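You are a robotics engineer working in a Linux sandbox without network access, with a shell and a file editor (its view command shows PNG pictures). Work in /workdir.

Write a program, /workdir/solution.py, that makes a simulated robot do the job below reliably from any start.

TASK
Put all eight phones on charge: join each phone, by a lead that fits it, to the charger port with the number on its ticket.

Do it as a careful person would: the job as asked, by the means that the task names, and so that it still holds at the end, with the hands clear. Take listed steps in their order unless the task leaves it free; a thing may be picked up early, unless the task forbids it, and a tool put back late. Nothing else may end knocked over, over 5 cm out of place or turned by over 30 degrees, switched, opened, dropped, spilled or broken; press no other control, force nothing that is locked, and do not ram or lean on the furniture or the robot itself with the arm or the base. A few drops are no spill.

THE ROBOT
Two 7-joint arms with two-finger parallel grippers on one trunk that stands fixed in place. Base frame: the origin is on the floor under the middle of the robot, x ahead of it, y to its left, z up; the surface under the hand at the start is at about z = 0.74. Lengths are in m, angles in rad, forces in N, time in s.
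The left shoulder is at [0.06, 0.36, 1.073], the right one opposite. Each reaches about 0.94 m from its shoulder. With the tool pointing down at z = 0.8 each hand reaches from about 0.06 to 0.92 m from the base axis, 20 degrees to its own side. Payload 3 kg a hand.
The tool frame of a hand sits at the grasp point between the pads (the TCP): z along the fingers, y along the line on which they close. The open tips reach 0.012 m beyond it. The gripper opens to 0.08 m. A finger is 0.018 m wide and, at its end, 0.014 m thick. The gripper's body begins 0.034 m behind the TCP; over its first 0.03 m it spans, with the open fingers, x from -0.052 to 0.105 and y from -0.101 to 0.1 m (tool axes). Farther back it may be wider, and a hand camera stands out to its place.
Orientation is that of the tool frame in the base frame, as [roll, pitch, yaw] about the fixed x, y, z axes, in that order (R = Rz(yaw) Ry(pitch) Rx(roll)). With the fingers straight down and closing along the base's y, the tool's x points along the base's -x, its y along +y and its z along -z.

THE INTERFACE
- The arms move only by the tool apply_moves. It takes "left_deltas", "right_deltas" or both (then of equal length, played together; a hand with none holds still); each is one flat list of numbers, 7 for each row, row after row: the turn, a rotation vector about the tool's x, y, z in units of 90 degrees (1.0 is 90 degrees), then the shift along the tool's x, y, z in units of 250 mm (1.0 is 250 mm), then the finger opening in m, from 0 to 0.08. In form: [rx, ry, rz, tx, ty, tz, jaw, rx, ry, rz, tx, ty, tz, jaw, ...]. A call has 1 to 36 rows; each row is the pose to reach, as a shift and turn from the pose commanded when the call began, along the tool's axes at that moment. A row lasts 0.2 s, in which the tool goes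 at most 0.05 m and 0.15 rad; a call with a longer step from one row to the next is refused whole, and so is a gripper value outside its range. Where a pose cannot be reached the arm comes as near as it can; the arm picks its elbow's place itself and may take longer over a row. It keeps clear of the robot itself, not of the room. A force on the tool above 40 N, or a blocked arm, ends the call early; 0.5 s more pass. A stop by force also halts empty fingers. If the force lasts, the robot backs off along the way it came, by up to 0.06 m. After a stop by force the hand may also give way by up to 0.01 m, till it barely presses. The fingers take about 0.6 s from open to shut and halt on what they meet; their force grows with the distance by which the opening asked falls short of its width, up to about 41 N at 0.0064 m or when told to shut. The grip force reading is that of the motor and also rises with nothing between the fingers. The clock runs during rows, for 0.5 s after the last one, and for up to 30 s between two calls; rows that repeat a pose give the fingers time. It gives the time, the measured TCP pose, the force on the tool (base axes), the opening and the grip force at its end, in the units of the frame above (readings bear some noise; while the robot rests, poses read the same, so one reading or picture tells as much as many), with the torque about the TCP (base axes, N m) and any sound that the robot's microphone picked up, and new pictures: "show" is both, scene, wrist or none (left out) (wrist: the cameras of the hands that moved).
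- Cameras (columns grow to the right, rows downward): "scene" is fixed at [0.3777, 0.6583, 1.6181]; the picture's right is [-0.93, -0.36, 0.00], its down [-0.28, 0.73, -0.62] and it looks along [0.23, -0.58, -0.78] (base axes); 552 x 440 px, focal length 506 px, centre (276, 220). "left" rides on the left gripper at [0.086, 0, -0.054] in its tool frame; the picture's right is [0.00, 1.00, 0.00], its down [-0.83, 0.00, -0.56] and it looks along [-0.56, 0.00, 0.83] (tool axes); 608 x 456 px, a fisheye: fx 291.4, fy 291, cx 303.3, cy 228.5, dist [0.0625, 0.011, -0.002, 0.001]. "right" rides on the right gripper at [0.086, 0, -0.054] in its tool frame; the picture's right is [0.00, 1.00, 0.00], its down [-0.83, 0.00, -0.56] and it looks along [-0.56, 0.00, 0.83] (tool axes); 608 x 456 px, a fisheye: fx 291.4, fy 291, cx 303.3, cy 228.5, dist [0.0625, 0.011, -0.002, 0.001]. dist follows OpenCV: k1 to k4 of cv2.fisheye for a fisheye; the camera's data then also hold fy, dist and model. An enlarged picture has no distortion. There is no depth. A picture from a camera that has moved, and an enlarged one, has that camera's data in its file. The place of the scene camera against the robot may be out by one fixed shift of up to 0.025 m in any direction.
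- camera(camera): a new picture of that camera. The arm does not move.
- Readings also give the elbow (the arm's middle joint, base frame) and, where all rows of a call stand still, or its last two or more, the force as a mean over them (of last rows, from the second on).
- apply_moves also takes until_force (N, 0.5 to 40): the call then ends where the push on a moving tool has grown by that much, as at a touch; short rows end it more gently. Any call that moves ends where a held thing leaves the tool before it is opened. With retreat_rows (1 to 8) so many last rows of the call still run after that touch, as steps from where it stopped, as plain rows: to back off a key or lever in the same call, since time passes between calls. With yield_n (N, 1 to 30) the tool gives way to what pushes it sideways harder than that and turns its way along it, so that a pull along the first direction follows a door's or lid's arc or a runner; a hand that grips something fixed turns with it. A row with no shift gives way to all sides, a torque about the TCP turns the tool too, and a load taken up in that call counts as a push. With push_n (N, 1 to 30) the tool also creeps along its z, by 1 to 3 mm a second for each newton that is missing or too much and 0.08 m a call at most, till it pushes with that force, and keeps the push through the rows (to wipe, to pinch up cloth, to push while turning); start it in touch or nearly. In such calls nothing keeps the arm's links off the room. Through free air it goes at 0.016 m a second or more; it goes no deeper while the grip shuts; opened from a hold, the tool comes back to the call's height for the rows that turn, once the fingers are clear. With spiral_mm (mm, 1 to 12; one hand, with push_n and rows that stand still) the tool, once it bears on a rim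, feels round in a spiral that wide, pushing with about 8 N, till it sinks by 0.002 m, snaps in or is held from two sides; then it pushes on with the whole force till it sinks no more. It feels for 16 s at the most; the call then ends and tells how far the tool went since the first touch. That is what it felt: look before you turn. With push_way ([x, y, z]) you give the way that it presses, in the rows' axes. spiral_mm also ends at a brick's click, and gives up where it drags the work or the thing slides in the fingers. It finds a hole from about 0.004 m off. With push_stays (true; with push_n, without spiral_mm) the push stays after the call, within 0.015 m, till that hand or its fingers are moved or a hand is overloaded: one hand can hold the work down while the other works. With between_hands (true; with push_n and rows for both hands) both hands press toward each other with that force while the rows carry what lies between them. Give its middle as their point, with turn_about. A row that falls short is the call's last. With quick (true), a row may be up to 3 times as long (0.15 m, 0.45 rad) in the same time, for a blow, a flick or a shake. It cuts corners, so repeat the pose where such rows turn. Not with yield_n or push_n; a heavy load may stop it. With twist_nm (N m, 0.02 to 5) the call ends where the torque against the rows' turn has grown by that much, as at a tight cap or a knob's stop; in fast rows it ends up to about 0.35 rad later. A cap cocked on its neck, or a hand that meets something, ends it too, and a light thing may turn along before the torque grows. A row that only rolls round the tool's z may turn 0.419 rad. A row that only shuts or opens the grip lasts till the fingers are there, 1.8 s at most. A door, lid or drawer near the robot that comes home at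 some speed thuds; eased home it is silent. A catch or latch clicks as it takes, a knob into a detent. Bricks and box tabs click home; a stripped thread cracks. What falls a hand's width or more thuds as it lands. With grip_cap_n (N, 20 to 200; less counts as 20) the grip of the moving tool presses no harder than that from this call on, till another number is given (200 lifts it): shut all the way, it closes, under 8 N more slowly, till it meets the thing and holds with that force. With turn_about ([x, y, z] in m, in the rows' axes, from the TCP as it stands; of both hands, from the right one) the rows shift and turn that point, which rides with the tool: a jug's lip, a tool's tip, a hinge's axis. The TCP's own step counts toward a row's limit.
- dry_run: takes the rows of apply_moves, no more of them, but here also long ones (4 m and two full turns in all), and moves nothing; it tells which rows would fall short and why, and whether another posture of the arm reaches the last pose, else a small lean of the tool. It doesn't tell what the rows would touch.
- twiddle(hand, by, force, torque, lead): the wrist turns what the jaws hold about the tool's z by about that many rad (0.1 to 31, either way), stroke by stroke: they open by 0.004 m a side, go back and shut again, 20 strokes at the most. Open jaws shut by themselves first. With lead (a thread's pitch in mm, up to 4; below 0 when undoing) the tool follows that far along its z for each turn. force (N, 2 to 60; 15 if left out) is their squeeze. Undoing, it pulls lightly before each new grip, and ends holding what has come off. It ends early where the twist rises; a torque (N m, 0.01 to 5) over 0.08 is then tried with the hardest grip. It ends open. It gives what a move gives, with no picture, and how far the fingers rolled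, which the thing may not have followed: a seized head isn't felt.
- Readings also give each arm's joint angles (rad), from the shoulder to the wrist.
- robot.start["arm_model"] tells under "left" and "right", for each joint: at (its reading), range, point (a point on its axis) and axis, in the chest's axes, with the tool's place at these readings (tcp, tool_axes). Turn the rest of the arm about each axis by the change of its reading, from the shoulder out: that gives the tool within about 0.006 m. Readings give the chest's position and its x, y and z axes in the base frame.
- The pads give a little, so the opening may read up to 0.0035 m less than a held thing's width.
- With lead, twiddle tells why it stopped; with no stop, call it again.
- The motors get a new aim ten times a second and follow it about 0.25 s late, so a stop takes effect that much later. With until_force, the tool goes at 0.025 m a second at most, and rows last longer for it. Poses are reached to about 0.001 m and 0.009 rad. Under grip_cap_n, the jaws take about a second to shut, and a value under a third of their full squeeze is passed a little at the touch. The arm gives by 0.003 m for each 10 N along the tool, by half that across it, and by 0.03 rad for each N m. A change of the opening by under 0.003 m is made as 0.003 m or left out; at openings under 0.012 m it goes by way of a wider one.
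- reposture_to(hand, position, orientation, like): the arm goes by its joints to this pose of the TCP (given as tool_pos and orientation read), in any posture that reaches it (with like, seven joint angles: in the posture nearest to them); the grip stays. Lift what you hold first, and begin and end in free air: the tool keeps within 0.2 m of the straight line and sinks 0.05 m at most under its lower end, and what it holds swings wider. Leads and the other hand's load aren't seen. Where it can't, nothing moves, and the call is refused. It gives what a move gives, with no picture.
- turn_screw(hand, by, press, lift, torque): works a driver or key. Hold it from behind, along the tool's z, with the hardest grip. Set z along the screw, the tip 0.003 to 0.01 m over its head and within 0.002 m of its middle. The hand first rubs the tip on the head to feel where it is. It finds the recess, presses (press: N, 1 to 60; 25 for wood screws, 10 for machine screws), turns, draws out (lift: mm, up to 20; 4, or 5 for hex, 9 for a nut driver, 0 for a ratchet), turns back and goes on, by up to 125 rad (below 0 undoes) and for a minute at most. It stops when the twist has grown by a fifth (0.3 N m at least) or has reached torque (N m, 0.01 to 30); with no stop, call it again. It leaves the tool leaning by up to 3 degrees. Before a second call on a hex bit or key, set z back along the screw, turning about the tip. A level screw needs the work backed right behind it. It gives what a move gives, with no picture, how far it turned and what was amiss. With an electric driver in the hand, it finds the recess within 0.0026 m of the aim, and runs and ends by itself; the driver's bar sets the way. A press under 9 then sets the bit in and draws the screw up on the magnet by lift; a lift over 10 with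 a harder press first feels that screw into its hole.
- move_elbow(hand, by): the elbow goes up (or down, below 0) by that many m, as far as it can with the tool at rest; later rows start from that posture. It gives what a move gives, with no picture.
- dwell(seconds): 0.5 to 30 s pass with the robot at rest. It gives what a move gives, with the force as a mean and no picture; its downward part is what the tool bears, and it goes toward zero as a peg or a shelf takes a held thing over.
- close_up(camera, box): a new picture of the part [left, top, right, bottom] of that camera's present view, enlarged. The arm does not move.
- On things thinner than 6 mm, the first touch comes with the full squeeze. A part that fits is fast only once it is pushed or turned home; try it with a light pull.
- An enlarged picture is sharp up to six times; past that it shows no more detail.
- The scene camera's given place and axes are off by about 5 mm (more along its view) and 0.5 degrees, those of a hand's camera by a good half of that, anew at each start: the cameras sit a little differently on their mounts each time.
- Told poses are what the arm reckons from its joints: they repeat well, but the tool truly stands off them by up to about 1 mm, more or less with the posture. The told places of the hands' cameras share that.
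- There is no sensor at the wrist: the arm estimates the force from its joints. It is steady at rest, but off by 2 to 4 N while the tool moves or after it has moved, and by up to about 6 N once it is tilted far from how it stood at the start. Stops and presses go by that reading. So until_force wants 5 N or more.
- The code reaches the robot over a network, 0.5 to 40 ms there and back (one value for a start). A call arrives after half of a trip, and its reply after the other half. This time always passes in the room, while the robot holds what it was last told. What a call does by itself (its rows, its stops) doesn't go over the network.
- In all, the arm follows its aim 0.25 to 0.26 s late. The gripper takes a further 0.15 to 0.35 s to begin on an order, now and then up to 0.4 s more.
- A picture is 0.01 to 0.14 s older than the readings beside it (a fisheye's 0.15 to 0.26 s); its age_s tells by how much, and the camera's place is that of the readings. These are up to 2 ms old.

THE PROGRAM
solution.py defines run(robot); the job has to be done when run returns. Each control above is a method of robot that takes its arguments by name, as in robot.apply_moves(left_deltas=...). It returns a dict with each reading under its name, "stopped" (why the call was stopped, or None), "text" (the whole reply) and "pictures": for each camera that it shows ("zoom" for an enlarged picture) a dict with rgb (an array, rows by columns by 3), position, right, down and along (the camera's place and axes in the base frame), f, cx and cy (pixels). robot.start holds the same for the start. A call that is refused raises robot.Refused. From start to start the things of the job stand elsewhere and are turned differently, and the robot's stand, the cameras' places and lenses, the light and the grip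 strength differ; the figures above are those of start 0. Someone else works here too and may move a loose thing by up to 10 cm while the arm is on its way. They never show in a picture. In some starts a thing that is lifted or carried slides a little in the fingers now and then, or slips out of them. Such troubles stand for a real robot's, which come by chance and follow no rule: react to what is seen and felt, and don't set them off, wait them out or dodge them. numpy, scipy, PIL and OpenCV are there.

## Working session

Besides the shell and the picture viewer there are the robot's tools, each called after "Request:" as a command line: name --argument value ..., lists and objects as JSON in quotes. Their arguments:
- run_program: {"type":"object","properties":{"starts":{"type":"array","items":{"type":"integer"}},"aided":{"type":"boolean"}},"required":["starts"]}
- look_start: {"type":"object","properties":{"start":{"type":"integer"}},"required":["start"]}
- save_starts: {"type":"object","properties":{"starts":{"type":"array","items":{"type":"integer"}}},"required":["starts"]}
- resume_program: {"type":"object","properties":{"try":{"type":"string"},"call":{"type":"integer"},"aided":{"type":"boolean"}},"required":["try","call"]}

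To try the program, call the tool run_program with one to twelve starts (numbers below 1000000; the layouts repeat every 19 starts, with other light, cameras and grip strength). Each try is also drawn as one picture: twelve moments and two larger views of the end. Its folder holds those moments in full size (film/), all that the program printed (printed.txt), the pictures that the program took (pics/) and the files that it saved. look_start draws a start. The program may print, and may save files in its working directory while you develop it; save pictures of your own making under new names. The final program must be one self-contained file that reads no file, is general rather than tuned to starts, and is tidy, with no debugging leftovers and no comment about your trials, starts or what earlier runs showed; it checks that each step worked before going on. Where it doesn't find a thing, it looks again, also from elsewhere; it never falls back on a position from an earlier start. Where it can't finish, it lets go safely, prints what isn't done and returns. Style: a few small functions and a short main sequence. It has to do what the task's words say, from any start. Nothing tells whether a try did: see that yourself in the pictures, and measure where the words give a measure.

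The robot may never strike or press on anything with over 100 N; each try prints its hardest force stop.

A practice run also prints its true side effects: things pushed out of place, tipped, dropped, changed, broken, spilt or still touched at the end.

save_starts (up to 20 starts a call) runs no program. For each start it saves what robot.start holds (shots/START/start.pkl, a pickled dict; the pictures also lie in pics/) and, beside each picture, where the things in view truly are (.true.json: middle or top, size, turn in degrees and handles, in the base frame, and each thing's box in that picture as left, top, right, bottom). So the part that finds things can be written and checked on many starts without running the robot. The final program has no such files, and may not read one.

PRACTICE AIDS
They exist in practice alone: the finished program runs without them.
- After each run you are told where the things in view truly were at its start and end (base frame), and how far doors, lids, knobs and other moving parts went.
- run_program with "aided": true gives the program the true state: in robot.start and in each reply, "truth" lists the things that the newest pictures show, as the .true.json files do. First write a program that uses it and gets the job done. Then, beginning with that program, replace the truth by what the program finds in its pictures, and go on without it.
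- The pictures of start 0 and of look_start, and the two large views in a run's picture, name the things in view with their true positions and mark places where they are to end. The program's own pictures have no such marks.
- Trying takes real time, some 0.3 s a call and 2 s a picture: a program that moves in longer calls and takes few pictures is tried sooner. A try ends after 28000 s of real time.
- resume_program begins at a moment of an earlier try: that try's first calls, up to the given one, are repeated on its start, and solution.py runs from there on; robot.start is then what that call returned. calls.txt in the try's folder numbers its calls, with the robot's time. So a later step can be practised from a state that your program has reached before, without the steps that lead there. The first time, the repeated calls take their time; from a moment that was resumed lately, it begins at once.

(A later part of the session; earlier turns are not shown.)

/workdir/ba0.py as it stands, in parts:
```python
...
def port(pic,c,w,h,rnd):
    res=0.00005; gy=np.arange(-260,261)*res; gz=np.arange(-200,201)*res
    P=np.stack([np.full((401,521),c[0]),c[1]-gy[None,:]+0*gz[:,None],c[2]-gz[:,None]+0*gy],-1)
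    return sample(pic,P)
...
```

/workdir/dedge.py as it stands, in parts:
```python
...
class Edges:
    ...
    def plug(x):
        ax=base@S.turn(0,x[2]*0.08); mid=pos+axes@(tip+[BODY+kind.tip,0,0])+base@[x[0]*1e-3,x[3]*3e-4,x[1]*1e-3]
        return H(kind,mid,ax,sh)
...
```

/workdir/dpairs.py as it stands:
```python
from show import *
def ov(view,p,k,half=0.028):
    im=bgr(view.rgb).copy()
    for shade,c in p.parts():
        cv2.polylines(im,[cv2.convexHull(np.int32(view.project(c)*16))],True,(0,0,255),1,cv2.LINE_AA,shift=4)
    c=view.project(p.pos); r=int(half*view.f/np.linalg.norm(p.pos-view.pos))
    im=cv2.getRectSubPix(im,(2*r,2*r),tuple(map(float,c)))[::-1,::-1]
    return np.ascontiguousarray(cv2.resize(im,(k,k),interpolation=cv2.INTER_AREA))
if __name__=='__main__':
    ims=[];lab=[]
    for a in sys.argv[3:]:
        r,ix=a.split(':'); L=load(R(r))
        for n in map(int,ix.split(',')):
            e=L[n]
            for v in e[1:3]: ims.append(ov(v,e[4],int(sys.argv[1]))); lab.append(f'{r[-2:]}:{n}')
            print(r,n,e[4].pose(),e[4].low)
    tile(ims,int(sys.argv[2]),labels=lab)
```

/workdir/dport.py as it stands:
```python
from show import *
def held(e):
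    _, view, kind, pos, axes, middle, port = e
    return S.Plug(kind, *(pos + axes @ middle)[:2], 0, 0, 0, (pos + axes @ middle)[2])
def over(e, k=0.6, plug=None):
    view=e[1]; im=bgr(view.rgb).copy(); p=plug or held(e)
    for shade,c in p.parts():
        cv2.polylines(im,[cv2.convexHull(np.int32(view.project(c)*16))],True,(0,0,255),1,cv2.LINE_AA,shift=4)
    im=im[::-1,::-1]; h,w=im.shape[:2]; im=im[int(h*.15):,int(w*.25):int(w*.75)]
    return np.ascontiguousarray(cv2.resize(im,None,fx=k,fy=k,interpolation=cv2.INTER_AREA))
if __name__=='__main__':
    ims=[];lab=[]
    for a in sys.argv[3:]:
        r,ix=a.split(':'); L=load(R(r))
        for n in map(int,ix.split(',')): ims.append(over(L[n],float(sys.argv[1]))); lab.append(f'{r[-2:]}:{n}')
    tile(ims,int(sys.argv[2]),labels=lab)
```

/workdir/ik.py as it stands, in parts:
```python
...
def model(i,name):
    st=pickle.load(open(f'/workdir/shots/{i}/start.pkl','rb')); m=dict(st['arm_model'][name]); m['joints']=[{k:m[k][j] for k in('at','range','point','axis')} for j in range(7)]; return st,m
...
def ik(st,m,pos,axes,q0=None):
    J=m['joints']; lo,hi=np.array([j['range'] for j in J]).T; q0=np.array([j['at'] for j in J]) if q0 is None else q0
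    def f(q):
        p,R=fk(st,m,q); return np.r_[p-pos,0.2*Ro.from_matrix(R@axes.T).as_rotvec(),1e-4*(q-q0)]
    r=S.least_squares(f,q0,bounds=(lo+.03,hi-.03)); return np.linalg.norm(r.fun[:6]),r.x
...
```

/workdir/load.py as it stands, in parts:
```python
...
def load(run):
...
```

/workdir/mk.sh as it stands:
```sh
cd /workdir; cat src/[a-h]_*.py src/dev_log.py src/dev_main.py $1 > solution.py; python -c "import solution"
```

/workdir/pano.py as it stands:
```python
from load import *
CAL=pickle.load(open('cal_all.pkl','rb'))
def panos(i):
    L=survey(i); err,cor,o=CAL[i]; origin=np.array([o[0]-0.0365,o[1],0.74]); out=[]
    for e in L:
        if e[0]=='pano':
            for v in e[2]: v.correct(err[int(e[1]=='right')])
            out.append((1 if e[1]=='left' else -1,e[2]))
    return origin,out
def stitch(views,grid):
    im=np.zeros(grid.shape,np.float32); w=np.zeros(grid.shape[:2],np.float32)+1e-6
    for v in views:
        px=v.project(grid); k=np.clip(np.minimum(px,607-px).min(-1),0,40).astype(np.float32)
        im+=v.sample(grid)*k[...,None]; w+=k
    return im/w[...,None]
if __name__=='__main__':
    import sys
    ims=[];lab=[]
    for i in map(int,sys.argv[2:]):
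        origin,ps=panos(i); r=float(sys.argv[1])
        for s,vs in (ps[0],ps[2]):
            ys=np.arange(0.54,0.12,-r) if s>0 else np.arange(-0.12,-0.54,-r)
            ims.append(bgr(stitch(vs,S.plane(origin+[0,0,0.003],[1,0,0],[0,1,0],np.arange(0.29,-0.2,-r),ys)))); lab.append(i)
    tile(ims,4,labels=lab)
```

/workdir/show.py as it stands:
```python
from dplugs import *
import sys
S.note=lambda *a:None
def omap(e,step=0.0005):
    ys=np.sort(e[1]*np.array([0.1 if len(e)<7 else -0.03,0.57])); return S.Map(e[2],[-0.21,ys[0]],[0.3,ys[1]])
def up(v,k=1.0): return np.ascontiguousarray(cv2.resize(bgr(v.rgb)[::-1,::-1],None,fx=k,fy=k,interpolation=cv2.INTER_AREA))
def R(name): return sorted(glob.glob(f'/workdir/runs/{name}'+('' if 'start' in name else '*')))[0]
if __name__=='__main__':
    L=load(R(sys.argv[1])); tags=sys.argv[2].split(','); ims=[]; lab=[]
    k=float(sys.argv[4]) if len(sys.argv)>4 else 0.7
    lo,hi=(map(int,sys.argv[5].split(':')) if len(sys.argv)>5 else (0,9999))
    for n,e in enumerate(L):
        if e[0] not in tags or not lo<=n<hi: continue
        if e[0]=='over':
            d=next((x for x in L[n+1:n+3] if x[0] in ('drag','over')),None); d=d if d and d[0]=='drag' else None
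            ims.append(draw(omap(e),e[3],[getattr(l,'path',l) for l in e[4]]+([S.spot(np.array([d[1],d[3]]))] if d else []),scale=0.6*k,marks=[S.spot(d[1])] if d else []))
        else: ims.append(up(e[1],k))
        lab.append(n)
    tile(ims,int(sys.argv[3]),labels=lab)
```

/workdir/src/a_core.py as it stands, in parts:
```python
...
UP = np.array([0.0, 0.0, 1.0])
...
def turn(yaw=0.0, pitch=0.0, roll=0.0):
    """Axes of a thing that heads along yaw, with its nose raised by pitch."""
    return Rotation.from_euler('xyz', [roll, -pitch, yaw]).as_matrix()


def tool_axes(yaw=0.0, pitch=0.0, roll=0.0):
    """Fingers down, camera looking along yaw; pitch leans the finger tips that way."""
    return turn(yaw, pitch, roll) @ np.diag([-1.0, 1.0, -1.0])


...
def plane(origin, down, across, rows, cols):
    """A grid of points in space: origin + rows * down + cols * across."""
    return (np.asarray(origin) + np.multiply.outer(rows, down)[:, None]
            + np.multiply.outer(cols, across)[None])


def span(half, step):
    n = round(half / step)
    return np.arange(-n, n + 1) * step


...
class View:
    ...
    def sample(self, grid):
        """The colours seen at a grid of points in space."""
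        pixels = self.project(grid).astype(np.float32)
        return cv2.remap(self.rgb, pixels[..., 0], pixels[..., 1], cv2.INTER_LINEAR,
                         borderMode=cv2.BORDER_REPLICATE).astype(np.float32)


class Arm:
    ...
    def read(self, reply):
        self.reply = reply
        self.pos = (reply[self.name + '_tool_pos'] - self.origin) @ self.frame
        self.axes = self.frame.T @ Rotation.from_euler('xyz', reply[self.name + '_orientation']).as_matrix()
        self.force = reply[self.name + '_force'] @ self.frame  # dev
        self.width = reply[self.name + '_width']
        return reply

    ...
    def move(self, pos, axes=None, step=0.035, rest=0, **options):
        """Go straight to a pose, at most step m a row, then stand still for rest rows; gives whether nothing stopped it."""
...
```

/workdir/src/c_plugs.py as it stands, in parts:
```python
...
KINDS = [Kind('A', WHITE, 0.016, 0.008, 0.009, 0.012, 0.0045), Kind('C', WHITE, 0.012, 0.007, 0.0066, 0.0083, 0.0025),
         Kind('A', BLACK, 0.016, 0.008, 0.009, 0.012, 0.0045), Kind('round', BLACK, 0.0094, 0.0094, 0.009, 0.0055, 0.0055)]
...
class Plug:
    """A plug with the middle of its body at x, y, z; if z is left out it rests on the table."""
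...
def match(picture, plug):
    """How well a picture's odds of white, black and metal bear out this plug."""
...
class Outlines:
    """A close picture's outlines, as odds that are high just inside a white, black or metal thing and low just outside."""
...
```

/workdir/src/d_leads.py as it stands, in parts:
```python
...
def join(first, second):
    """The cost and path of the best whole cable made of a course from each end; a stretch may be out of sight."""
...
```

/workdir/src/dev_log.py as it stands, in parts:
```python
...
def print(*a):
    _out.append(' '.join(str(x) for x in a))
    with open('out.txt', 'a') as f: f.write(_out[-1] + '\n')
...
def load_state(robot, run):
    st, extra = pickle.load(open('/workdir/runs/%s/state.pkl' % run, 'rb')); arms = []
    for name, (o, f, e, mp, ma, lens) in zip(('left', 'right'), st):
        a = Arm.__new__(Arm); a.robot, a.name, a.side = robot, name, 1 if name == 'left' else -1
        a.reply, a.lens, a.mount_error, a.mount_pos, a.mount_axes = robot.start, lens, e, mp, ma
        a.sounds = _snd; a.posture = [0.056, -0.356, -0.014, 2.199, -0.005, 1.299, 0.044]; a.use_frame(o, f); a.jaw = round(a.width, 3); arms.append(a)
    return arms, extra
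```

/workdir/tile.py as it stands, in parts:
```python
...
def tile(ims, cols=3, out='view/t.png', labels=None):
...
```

View /workdir/view/t.png

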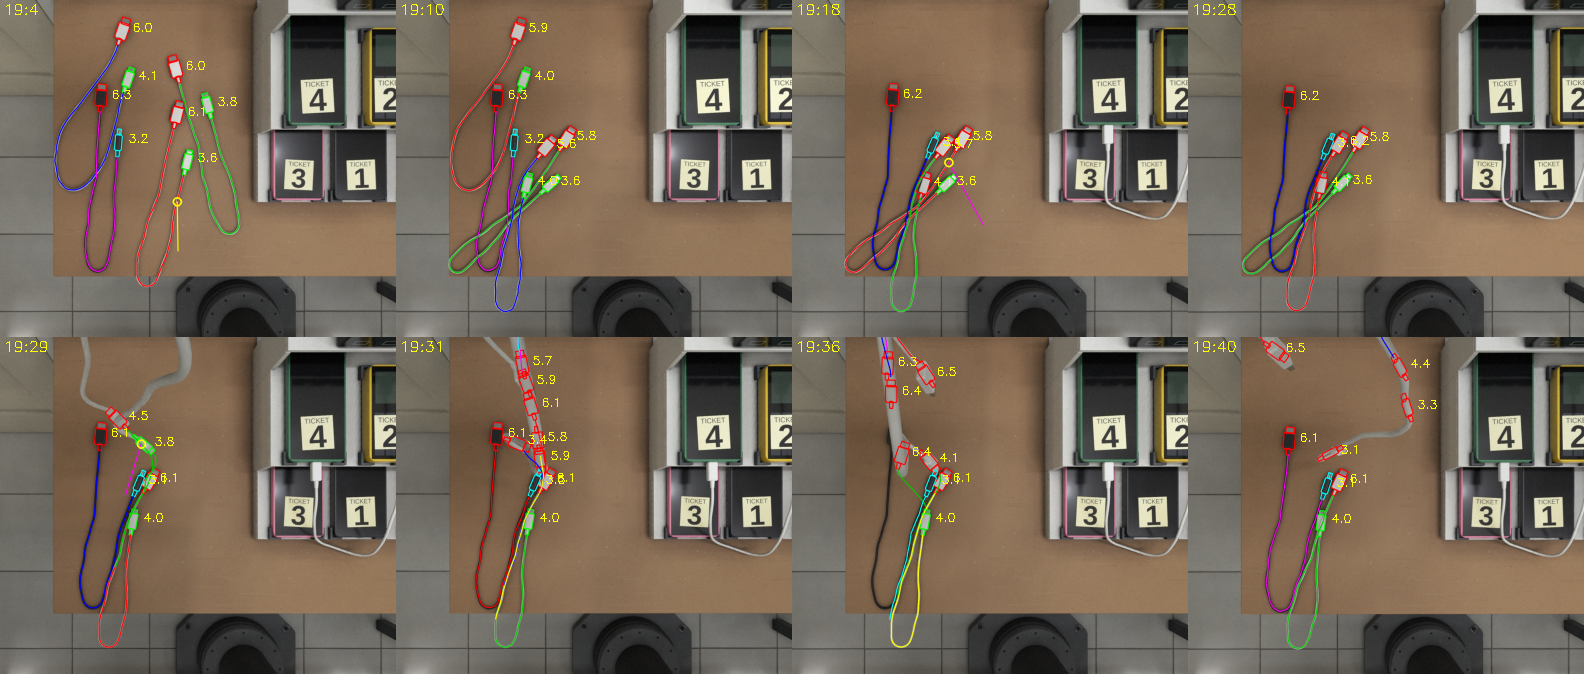

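```bash
cd /workdir; python - <<'E'
from show import *
L=load(R('026_start19')); ims=[];lab=[]
for n in (29,31,36,40):
    for v in L[n][2][2:]: ims.append(up(v,0.7)); lab.append(n)
tile(ims,4,labels=lab)
E
sed -n '/#28/,/#29/p' runs/026_start19/out.txt; ls runs/026_start19/film; sed -n '88,112p' runs/026_start5/calls.txt | tr '\n' ';'; sed -n '/#12/,+8p' runs/026_start5/out.txt
```

```text
#28 leads 311 [('AC', 5), ('AC', -2), ('Ar', 3)] 6
choices [8.5, 7.0]
way fetch ['pull', 'grip', 'pull', 'grip', 'fetch'] 4 [0.0881 0.3097 0.004 ] -0.52
fetch back 1 False
cable 0.0122 0.002
put (0.01+0.31j) 0.0 0.0
#29 leads 344 [('AC', 1), ('AC', 35), ('Ar', -2)] 6
00_0s.png
01_34s.png
02_57s.png
03_99s.png
04_149s.png
05_187s.png
06_273s.png
07_352s.png
08_504s.png
09_695s.png
10_774s.png
11_894s.png
88 119.8 s close_up;89 120.7 s apply_moves;90 125.1 s apply_moves;91 126.8 s apply_moves;92 127.9 s apply_moves;93 127.9 s close_up;94 129.3 s apply_moves;95 132.1 s apply_moves;96 132.8 s apply_moves;97 132.8 s close_up;98 132.8 s close_up;99 132.9 s close_up;100 132.9 s close_up;101 139.8 s apply_moves;102 141.3 s apply_moves;103 142.2 s apply_moves;104 143.6 s apply_moves;105 145.3 s apply_moves;106 146.2 s apply_moves;107 148.9 s apply_moves;108 150.0 s apply_moves;109 151.5 s apply_moves;110 152.9 s apply_moves;111 154.1 s apply_moves;112 154.8 s apply_moves;#12 leads 133 [('AC', -2), ('AC', -2), ('Ar', -4)] 6
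choices [3.0, 1.0, 2.4]
way pre [] 0 [0.1991 0.2259 0.0035] 0.4
drag [ 2.54 +0.j     0.025+0.293j -1.094+0.j    -0.1  +0.46j  -1.389+0.j   ]
cable 0.0123 0.0023
the left hand did not get to [0.11  0.335 0.39 ]: out of reach; looking again
the left hand did not get to [0.11  0.335 0.39 ]: out of reach; looking again
the left hand did not get to [0.11  0.335 0.39 ]: out of reach; looking again
the left hand did not get to [0.11  0.335 0.39 ]: out of reach; looking again
```

View /workdir/view/t.png

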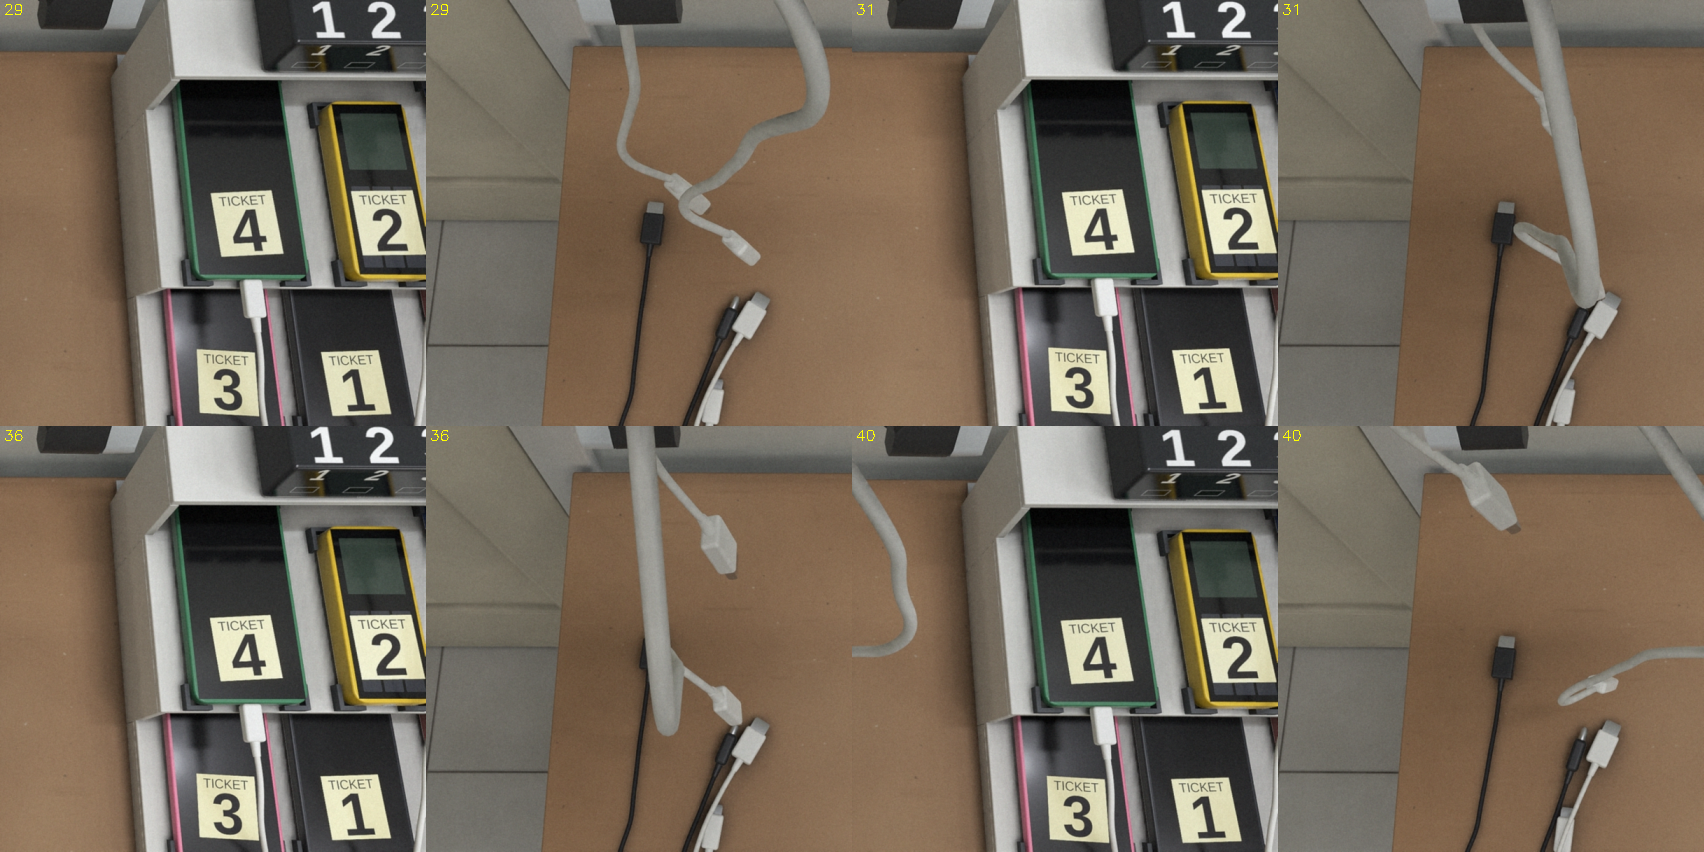

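```bash
cd /workdir; cat > src/x_exp14.py <<'E'

def run(robot):
    arms, numbers = load_state(robot, '026_start5'); arm = arms[0]
    def st(tag): print(tag, arm.pos, np.array(arm.reply['left_joint angles']), arm.reply['stopped'], [l for l in arm.reply['text'].splitlines() if not l.startswith(('left_', 'right_', 'chest', 'time'))])
    st('start')
    print(json.dumps(pickle.load(open('/workdir/shots/5/start.pkl','rb'))['arm_model']['left']['range']))
    arm.move(arm.pos + 0.05 * UP); st('up')
    arm.move(arm.pos + [0.05, 0, 0]); st('fwd')
    try:
        arm.read(robot.reposture_to(hand='left', position=[0.45, 0.42, 1.0], orientation=[np.pi, 0, np.pi], like=arm.posture)); st('repost')
    except robot.Refused as e: print('refused', e)
E
sh mk.sh src/x_exp14.py
```

```text
(no output)
```

Request:
resume_program --try "026_start5" --call 110

```text
start 5: the program ran to its end; ended at 157 s after 3 calls; force stops 0; side effects: none; picture: runs/027_start5/film.png
truly, at the start (base frame, m): short white lead middle [0.539, 0.265, 0.743]; white usb a plug middle [0.672, 0.254, 0.744], turned -69.0 degrees; white usb c plug middle [0.622, 0.2, 0.743], turned -69.0 degrees; short white lead middle [0.513, -0.237, 0.752]; white usb a plug middle [0.666, -0.276, 0.744], turned -110.0 degrees; white usb c plug middle [0.593, -0.283, 0.743], turned -110.0 degrees; short black lead middle [0.531, 0.423, 0.742]; black usb a plug middle [0.69, 0.42, 0.744], turned -96.0 degrees; black round plug middle [0.622, 0.395, 0.745], turned -96.0 degrees; short white lead middle [0.475, -0.328, 0.742]; white usb a plug middle [0.635, -0.329, 0.744], turned -95.0 degrees; white usb c plug middle [0.566, -0.355, 0.743], turned -95.0 degrees; short white lead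 middle [0.373, 0.389, 0.742]; white usb a plug middle [0.526, 0.344, 0.744], turned -112.0 degrees; white usb c plug middle [0.453, 0.338, 0.743], turned -112.0 degrees; short black lead middle [0.349, -0.202, 0.741]
truly, at the end (base frame, m): short white lead middle [0.401, 0.393, 0.743]; white usb a plug middle [0.525, 0.343, 0.744], turned -84.0 degrees; white usb c plug middle [0.456, 0.294, 0.744], turned -103.0 degrees; short white lead middle [0.513, -0.237, 0.752]; white usb a plug middle [0.666, -0.276, 0.744], turned -110.0 degrees; white usb c plug middle [0.593, -0.283, 0.743], turned -110.0 degrees; short black lead middle [0.531, 0.425, 0.742]; black usb a plug middle [0.69, 0.42, 0.744], turned -96.0 degrees; black round plug middle [0.622, 0.395, 0.745], turned -96.0 degrees; short white lead middle [0.475, -0.328, 0.742]; white usb a plug middle [0.635, -0.329, 0.744], turned -95.0 degrees; white usb c plug middle [0.566, -0.355, 0.743], turned -95.0 degrees; short white lead middle [0.473, 0.026, 0.805]; white usb a plug middle [0.635, -0.009, 0.876], turned -90.0 degrees; white usb c plug middle [0.512, 0.107, 0.82], turned 90.0 degrees; short black lead middle [0.349, -0.202, 0.741]
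```

```bash
cd /workdir; cat runs/027_start5/out.txt
```

```text
start [-0.0996  0.4608  0.0553] [-0.855  0.073  0.365  3.032 -0.714  0.049 -1.164] None ['left hand out of reach, approached as far as the arm can: row 3 (row 3: joint 4 at its end (1 is at the shoulder); short by 0.006 m and 0.0 rad)', "left joints allow a turn about the tool's z of: [0.349, -3.142]"]
[[-2.86234, 2.86234], [-1.72788, 1.72788], [-2.86234, 2.86234], [0.10472, 3.03687], [-2.86234, 2.86234], [-0.57596, 3.12414], [-3.64774, 2.07694]]
up [-0.0996  0.4606  0.0551] [-0.853  0.075  0.363  3.032 -0.712  0.047 -1.166] None ['left hand out of reach, approached as far as the arm can: row 1 (row 1: joint 4 at its end (1 is at the shoulder); short by 0.025 m and 0.0 rad)', "left joints allow a turn about the tool's z of: [0.349, -3.142]"]
fwd [-0.0492  0.4607  0.0554] [-0.852  0.148  0.457  2.901 -0.59   0.127 -1.197] None ["left joints allow a turn about the tool's z of: [2.967, -4.538]"]
repost [0.0249 0.4443 0.2596] [-0.33  -0.372  0.18   2.656  0.087  0.857 -0.215] None []
```

```bash
cd /workdir
python - <<'E'
from ik import *
print([tuple((np.array(CAL[i][2][:2])-[0.0365,0]).round(2)) for i in range(19)])
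st,m=model(0,'left')
for z in (0.012,0.037,0.06,0.16,0.3,0.5):
    out=[]
    for az in (-1.0,-0.4,0,0.4):
        for d in np.arange(0.22,0.4,0.005):
            e,q=ik(st,m,np.array([0.06+d*np.cos(az),0.36+d*np.sin(az),0.74+z]),S.tool_axes(0,0))
            if e<3e-4: break
        out.append('%.3f(%.1f)'%(d,q[2]))
    for d in np.arange(0.85,0.4,-0.01):
        e,q=ik(st,m,np.array([0.06+d,0.40,0.74+z]),S.tool_axes(-1,0))
        if e<3e-4 and q[3]>0.4: break
    print(z,*out,'far %.2f'%d)
E
```

```text
[(np.float64(0.52), np.float64(-0.02)), (np.float64(0.57), np.float64(-0.03)), (np.float64(0.37), np.float64(-0.03)), (np.float64(0.48), np.float64(-0.07)), (np.float64(0.47), np.float64(-0.03)), (np.float64(0.43), np.float64(-0.02)), (np.float64(0.42), np.float64(-0.07)), (np.float64(0.57), np.float64(-0.03)), (np.float64(0.47), np.float64(-0.02)), (np.float64(0.43), np.float64(-0.08)), (np.float64(0.48), np.float64(-0.03)), (np.float64(0.37), np.float64(-0.12)), (np.float64(0.37), np.float64(-0.12)), (np.float64(0.57), np.float64(-0.03)), (np.float64(0.53), np.float64(-0.07)), (np.float64(0.57), np.float64(-0.03)), (np.float64(0.47), np.float64(-0.12)), (np.float64(0.47), np.float64(-0.03)), (np.float64(0.52), np.float64(-0.03))]
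0.012 0.225(-0.9) 0.220(0.6) 0.225(-0.9) 0.225(-0.9) far 0.79
0.037 0.235(-0.8) 0.220(0.2) 0.220(0.1) 0.220(-0.1) far 0.80
0.06 0.250(1.4) 0.220(-1.3) 0.220(-1.3) 0.220(-1.3) far 0.80
0.16 0.265(1.4) 0.265(1.4) 0.265(-1.4) 0.265(-1.4) far 0.80
0.3 0.220(0.3) 0.220(0.3) 0.220(-0.3) 0.220(-0.3) far 0.78
0.5 0.220(0.2) 0.220(0.1) 0.220(-0.1) 0.220(-0.2) far 0.70
```

```bash
cd /workdir; cat > dheld.py <<'E'
from dport import *
import re
def offs(e,blur=0.0004):
    p=held(e); pic=S.Outlines(e[1],p.pos,blur)
    ys,zs=S.span(0.001,0.0005),S.span(0.006,0.0004)
    sc=np.array([[S.match(pic,S.Plug(p.kind,p.pos[0],p.pos[1]+y,0,0,0,p.pos[2]+z)) for y in ys] for z in zs])
    i,j=np.unravel_index(sc.argmax(),sc.shape)
    return zs[i],ys[j],sc.max(),sc.max(1)
if __name__=='__main__':
  ims=[];lab=[]
  for d in sorted(glob.glob('runs/'+sys.argv[1]+'_*')):
    L=load(d); out=[]
    for n,e in enumerate(L):
        if e[0]=='port' and e[2].name!='A':
            z,y,s,prof=offs(e); ok=L[n+1][0]=='done'
            out.append(f'{n}{e[2].name[0]}{"" if ok else "X"} {z*1e3:.1f}({s:.2f})')
            if e[2].name=='round':
                p=held(e); ims.append(over(e,0.55,S.Plug(p.kind,p.pos[0],p.pos[1]+y,0,0,0,p.pos[2]+z))); lab.append(f'{d[-2:]}:{n} {z*1e3:.1f}')
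    print(d[-8:],' | '.join(out))
  tile(ims,11,labels=lab)
E
python dheld.py 026
```

```text
6_start0 14C -1.2(0.27) | 30C -0.4(0.17) | 38rX 3.2(0.05) | 44r 6.0(0.04) | 54C 1.2(0.15) | 77C 4.4(0.10) | 87C 4.4(0.11) | 95C 2.4(0.18) | 105r 1.6(0.08)
_start19 16C -0.4(0.27) | 54C -1.2(0.23) | 66C 3.2(0.11) | 76r 2.0(0.05) | 84C 0.0(0.24)
6_start2 10r -2.4(0.06) | 18C -0.4(0.23) | 55C 0.0(0.18) | 65C -0.8(0.17) | 88C -1.2(0.25) | 103C 1.6(0.18) | 113r 0.8(0.08) | 123C 2.0(0.17)
6_start3 10C 0.8(0.28) | 24C 0.4(0.20) | 32rX 6.0(0.07) | 36rX -1.6(0.08) | 42rX -3.2(0.07) | 48rX -2.4(0.06) | 56r 6.0(0.07) | 68C 1.6(0.19) | 89C 0.8(0.27) | 101C 2.8(0.20) | 115C 1.6(0.24) | 134r 3.2(0.10)
6_start5 10C -0.8(0.28) | 25C 0.0(0.28) | 33C -0.4(0.23)
6_start7 10C 0.8(0.20) | 18rX 0.0(0.08) | 22rX -2.4(0.06) | 32rX 6.0(0.03) | 36rX -2.8(0.07) | 40rX 6.0(0.04) | 46rX 6.0(0.04) | 50rX -1.2(0.01) | 75C -0.4(0.20) | 83C -0.8(0.17) | 97r 0.0(0.10) | 107C -0.8(0.22)
```

View /workdir/view/t.png

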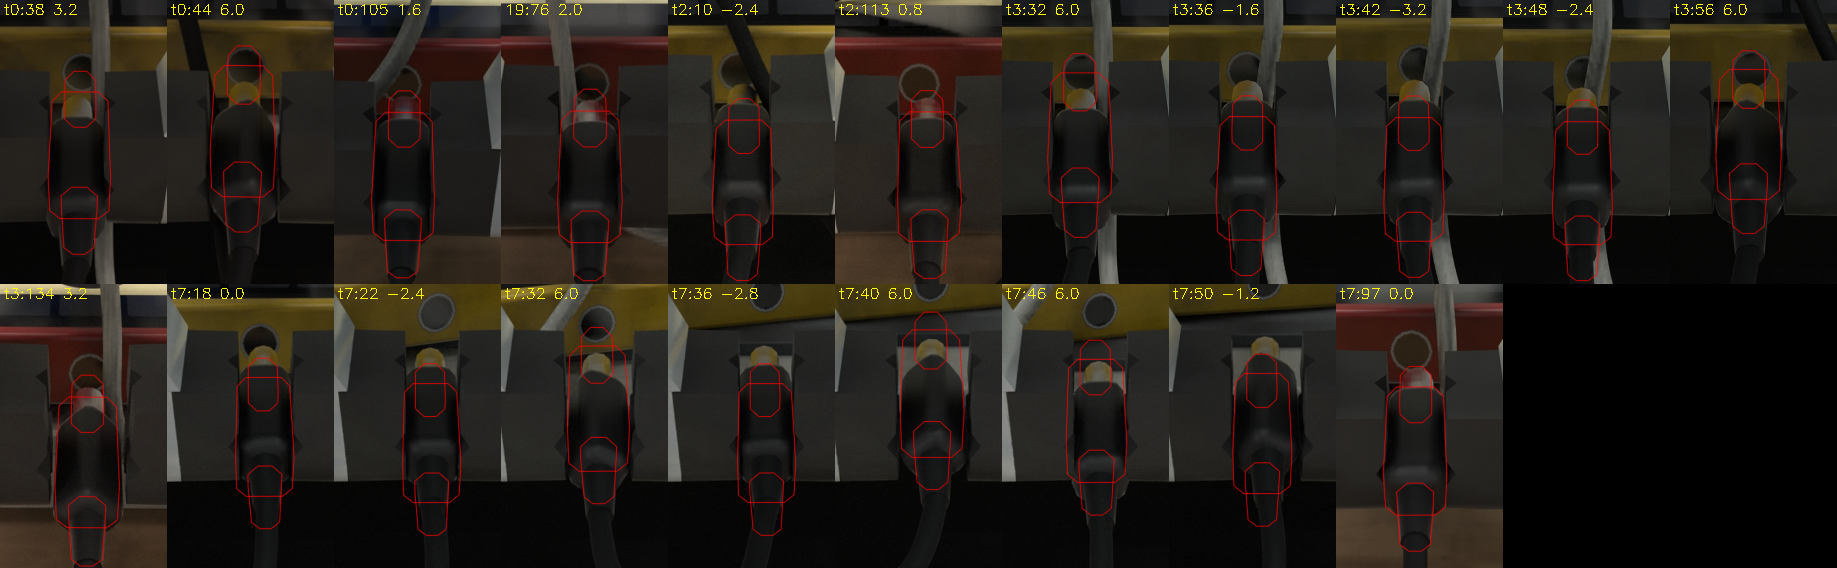

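```bash
cd /workdir; cat > dheld2.py <<'E'
from dport import *
def front_offset(view, plug):
    rises=S.span(0.008,0.0002)
    edge=plug.pos+[S.BODY-0.001,0,plug.kind.height/2-0.0003]
    light=np.log(view.sample(S.plane(edge,S.UP,[0,1,0],rises,S.span(0.002,0.0002))).max(-1).mean(1)+8)
    fall=S.ndimage.gaussian_filter1d(light,1.5,order=1)*(1 if plug.kind.shade==S.BLACK else -1)
    peaks=np.nonzero((fall==S.ndimage.maximum_filter1d(fall,7))&(fall>0.4*fall.max()))[0]
    return rises[peaks[0]],fall.max(),edge
if __name__=='__main__':
  ims=[];lab=[]
  for d in sorted(glob.glob('runs/'+sys.argv[1]+'_*')):
    L=load(d); out=[]
    for n,e in enumerate(L):
        if e[0]=='port' and e[2].name!='A':
            p=held(e); z,s,edge=front_offset(e[1],p); ok=L[n+1][0]=='done'
            out.append(f'{n}{e[2].name[0]}{"" if ok else "X"} {z*1e3:.1f}')
            if abs(z)>0.0015:
                ims.append(over(e,0.55,S.Plug(p.kind,p.pos[0],p.pos[1],0,0,0,p.pos[2]+z))); lab.append(f'{d[-2:]}:{n} {z*1e3:.1f}')
    print(d[-8:],' | '.join(out))
  tile(ims,11,labels=lab)
E
python dheld2.py 026
```

```text
6_start0 14C -0.8 | 30C 1.6 | 38rX -1.6 | 44r -0.2 | 54C 1.2 | 77C 2.4 | 87C 2.6 | 95C 0.2 | 105r 0.0
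_start19 16C -0.2 | 54C -0.8 | 66C 2.4 | 76r -0.2 | 84C 0.0
6_start2 10r 0.2 | 18C 0.0 | 55C 1.0 | 65C 0.6 | 88C -1.0 | 103C 1.8 | 113r -0.6 | 123C -0.8
6_start3 10C 2.6 | 24C 0.6 | 32rX -0.4 | 36rX 1.0 | 42rX -0.4 | 48rX 0.0 | 56r 0.4 | 68C 0.6 | 89C 1.0 | 101C 3.0 | 115C 1.2 | 134r 1.0
6_start5 10C -0.6 | 25C 1.8 | 33C 1.4
6_start7 10C 1.0 | 18rX 2.0 | 22rX 0.4 | 32rX 1.4 | 36rX 0.2 | 40rX 1.6 | 46rX 1.6 | 50rX 1.8 | 75C 0.2 | 83C 1.0 | 97r -0.4 | 107C 0.8
```

View /workdir/view/t.png

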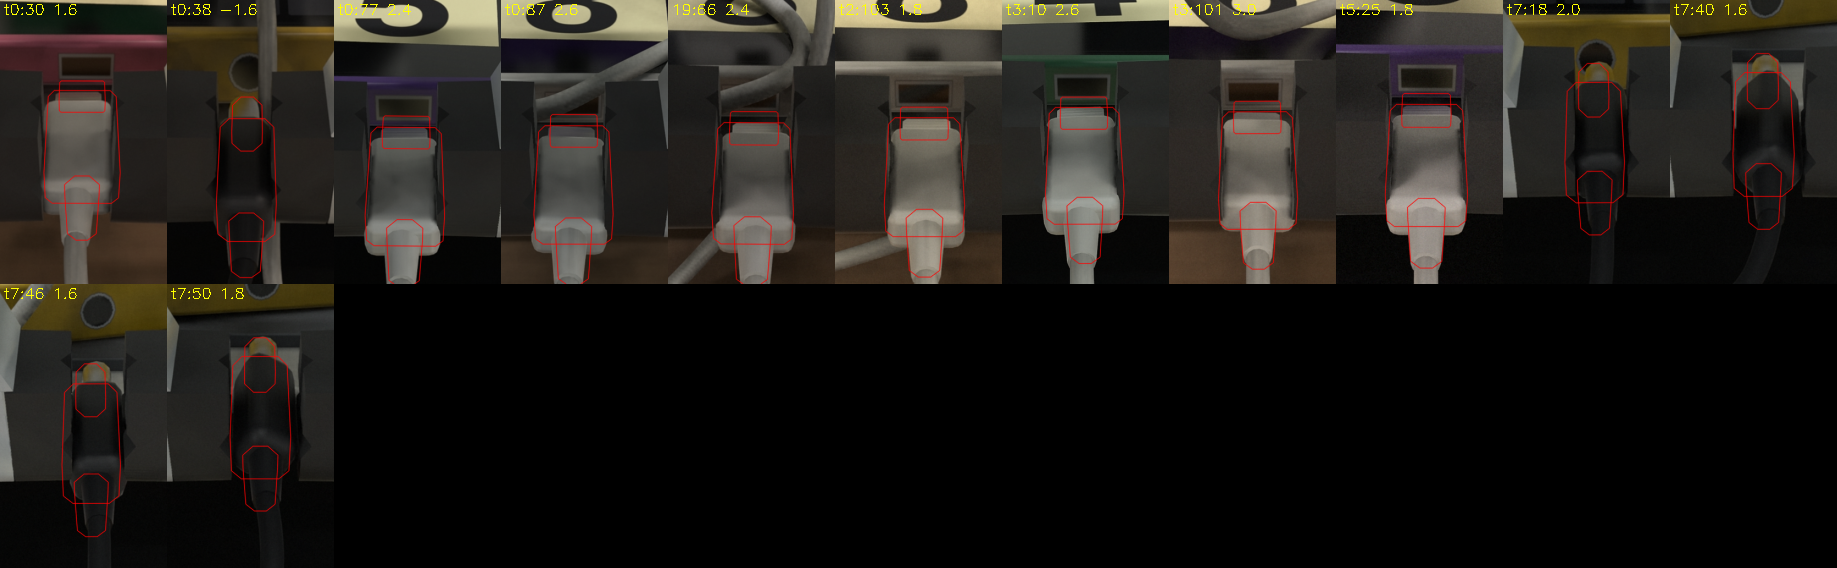

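```bash
cd /workdir; cat > dseat.py <<'E'
from dpairs import *
def askew(view,kind,port):
    pic=S.Outlines(view,port,0.0004)
    def fit(yaw):
        return max((S.match(pic,S.Plug(kind,*(port+[dx,dy,0]-S.BODY*S.turn(yaw)[:,0]-0.004*np.array([0,np.sin(yaw),0]))[:2],yaw,0,0,port[2])),dx,dy) for dx in S.span(0.003,0.001) for dy in S.span(0.001,0.0005))
    return [(fit(y),y) for y in (0,0.12,-0.12,0.2,-0.2,0.3,-0.3)]
if __name__=='__main__':
  ims=[];lab=[]
  for d in sorted(glob.glob('runs/'+sys.argv[1]+'_*')):
    L=load(d); out=[]; k=0
    nums=[int(l.split()[1]) for l in open(d+'/out.txt') if l.startswith('check')]
    for n,e in enumerate(L):
        if e[0]=='check':
            num=nums[k]; k+=1
            if not e[4]: continue
            kind=S.KINDS[2*(num in (2,6))+(e[3]!='A')]
            f=askew(e[1],kind,e[2]); b=max(f); o=max(f[3:])
            out.append(f'{n}{kind.name[0]}{kind.shade} {f[0][0][0]:.2f}/{o[0][0]:.2f}')
            if o[0][0]>0.8*f[0][0][0]:
                (s,dx,dy),yaw=o; port=e[2]
                ims.append(ov(e[1],S.Plug(kind,*(port+[dx,dy,0]-S.BODY*S.turn(yaw)[:,0]-0.004*np.array([0,np.sin(yaw),0]))[:2],yaw,0,0,port[2]),200,0.024)); lab.append(f'{d[-2:]}:{n}')
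    print(d[-8:],' | '.join(out))
  tile(ims,8,labels=lab)
E
python dseat.py 026
```

```text
6_start0 56A0 0.34/0.15 | 57C0 0.36/0.10 | 58A0 0.36/0.17 | 59C0 0.35/0.11 | 60A0 0.33/0.15 | 61C0 0.38/0.13 | 62A1 -0.04/-0.02 | 63r1 0.05/0.03 | 107A0 0.33/0.17 | 108C0 0.31/0.09 | 109A0 0.36/0.16 | 110C0 -9.00/0.07 | 111A1 -0.01/-0.01 | 112r1 -9.00/-0.05 | 113A0 0.37/0.16 | 114C0 0.19/0.11
_start19 86A0 0.33/0.16 | 87C0 0.30/0.09 | 88A0 0.35/0.17 | 89C0 -9.00/-9.00 | 90A1 -0.03/-0.03 | 91r1 -9.00/-9.00 | 92A0 0.33/0.19 | 93C0 0.30/0.15
6_start2 67A0 0.17/0.10 | 68C0 0.07/0.39 | 69A0 0.24/0.13 | 70C0 0.26/0.08 | 71A0 0.36/0.17 | 72C0 0.24/0.10 | 73A1 -0.04/-0.03 | 74r1 0.02/-0.02 | 125A0 0.34/0.18 | 126C0 0.27/0.12 | 127A0 0.31/0.16 | 128C0 -9.00/-9.00 | 129A1 -0.04/-0.03 | 130r1 -9.00/-9.00 | 131A0 0.35/0.19 | 132C0 0.22/0.11
6_start3 70A0 0.37/0.18 | 71C0 0.29/0.13 | 72A0 0.35/0.18 | 73C0 0.34/0.09 | 74A0 0.38/0.17 | 75C0 0.35/0.10 | 76A1 -0.03/-0.03 | 77r1 0.02/0.06 | 136A0 0.33/0.17 | 137C0 0.29/0.12 | 138A0 0.36/0.16 | 139C0 -9.00/-9.00 | 140A1 -0.03/-0.04 | 141r1 -9.00/-9.00 | 142A0 0.32/0.20 | 143C0 0.30/0.15
6_start5 46A0 0.33/0.17 | 47C0 0.14/0.11 | 48A0 0.24/0.18 | 49C0 -9.00/0.09 | 66A0 0.29/0.15 | 67C0 0.13/0.13 | 68A0 0.07/0.07 | 69C0 -9.00/0.07
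6_start7 109A0 0.36/0.18 | 110C0 0.37/0.11 | 111A0 0.36/0.18 | 112C0 0.28/0.10 | 113A1 -0.03/-0.04 | 114r1 -9.00/-0.01 | 115A0 0.36/0.18 | 116C0 0.25/0.14
```

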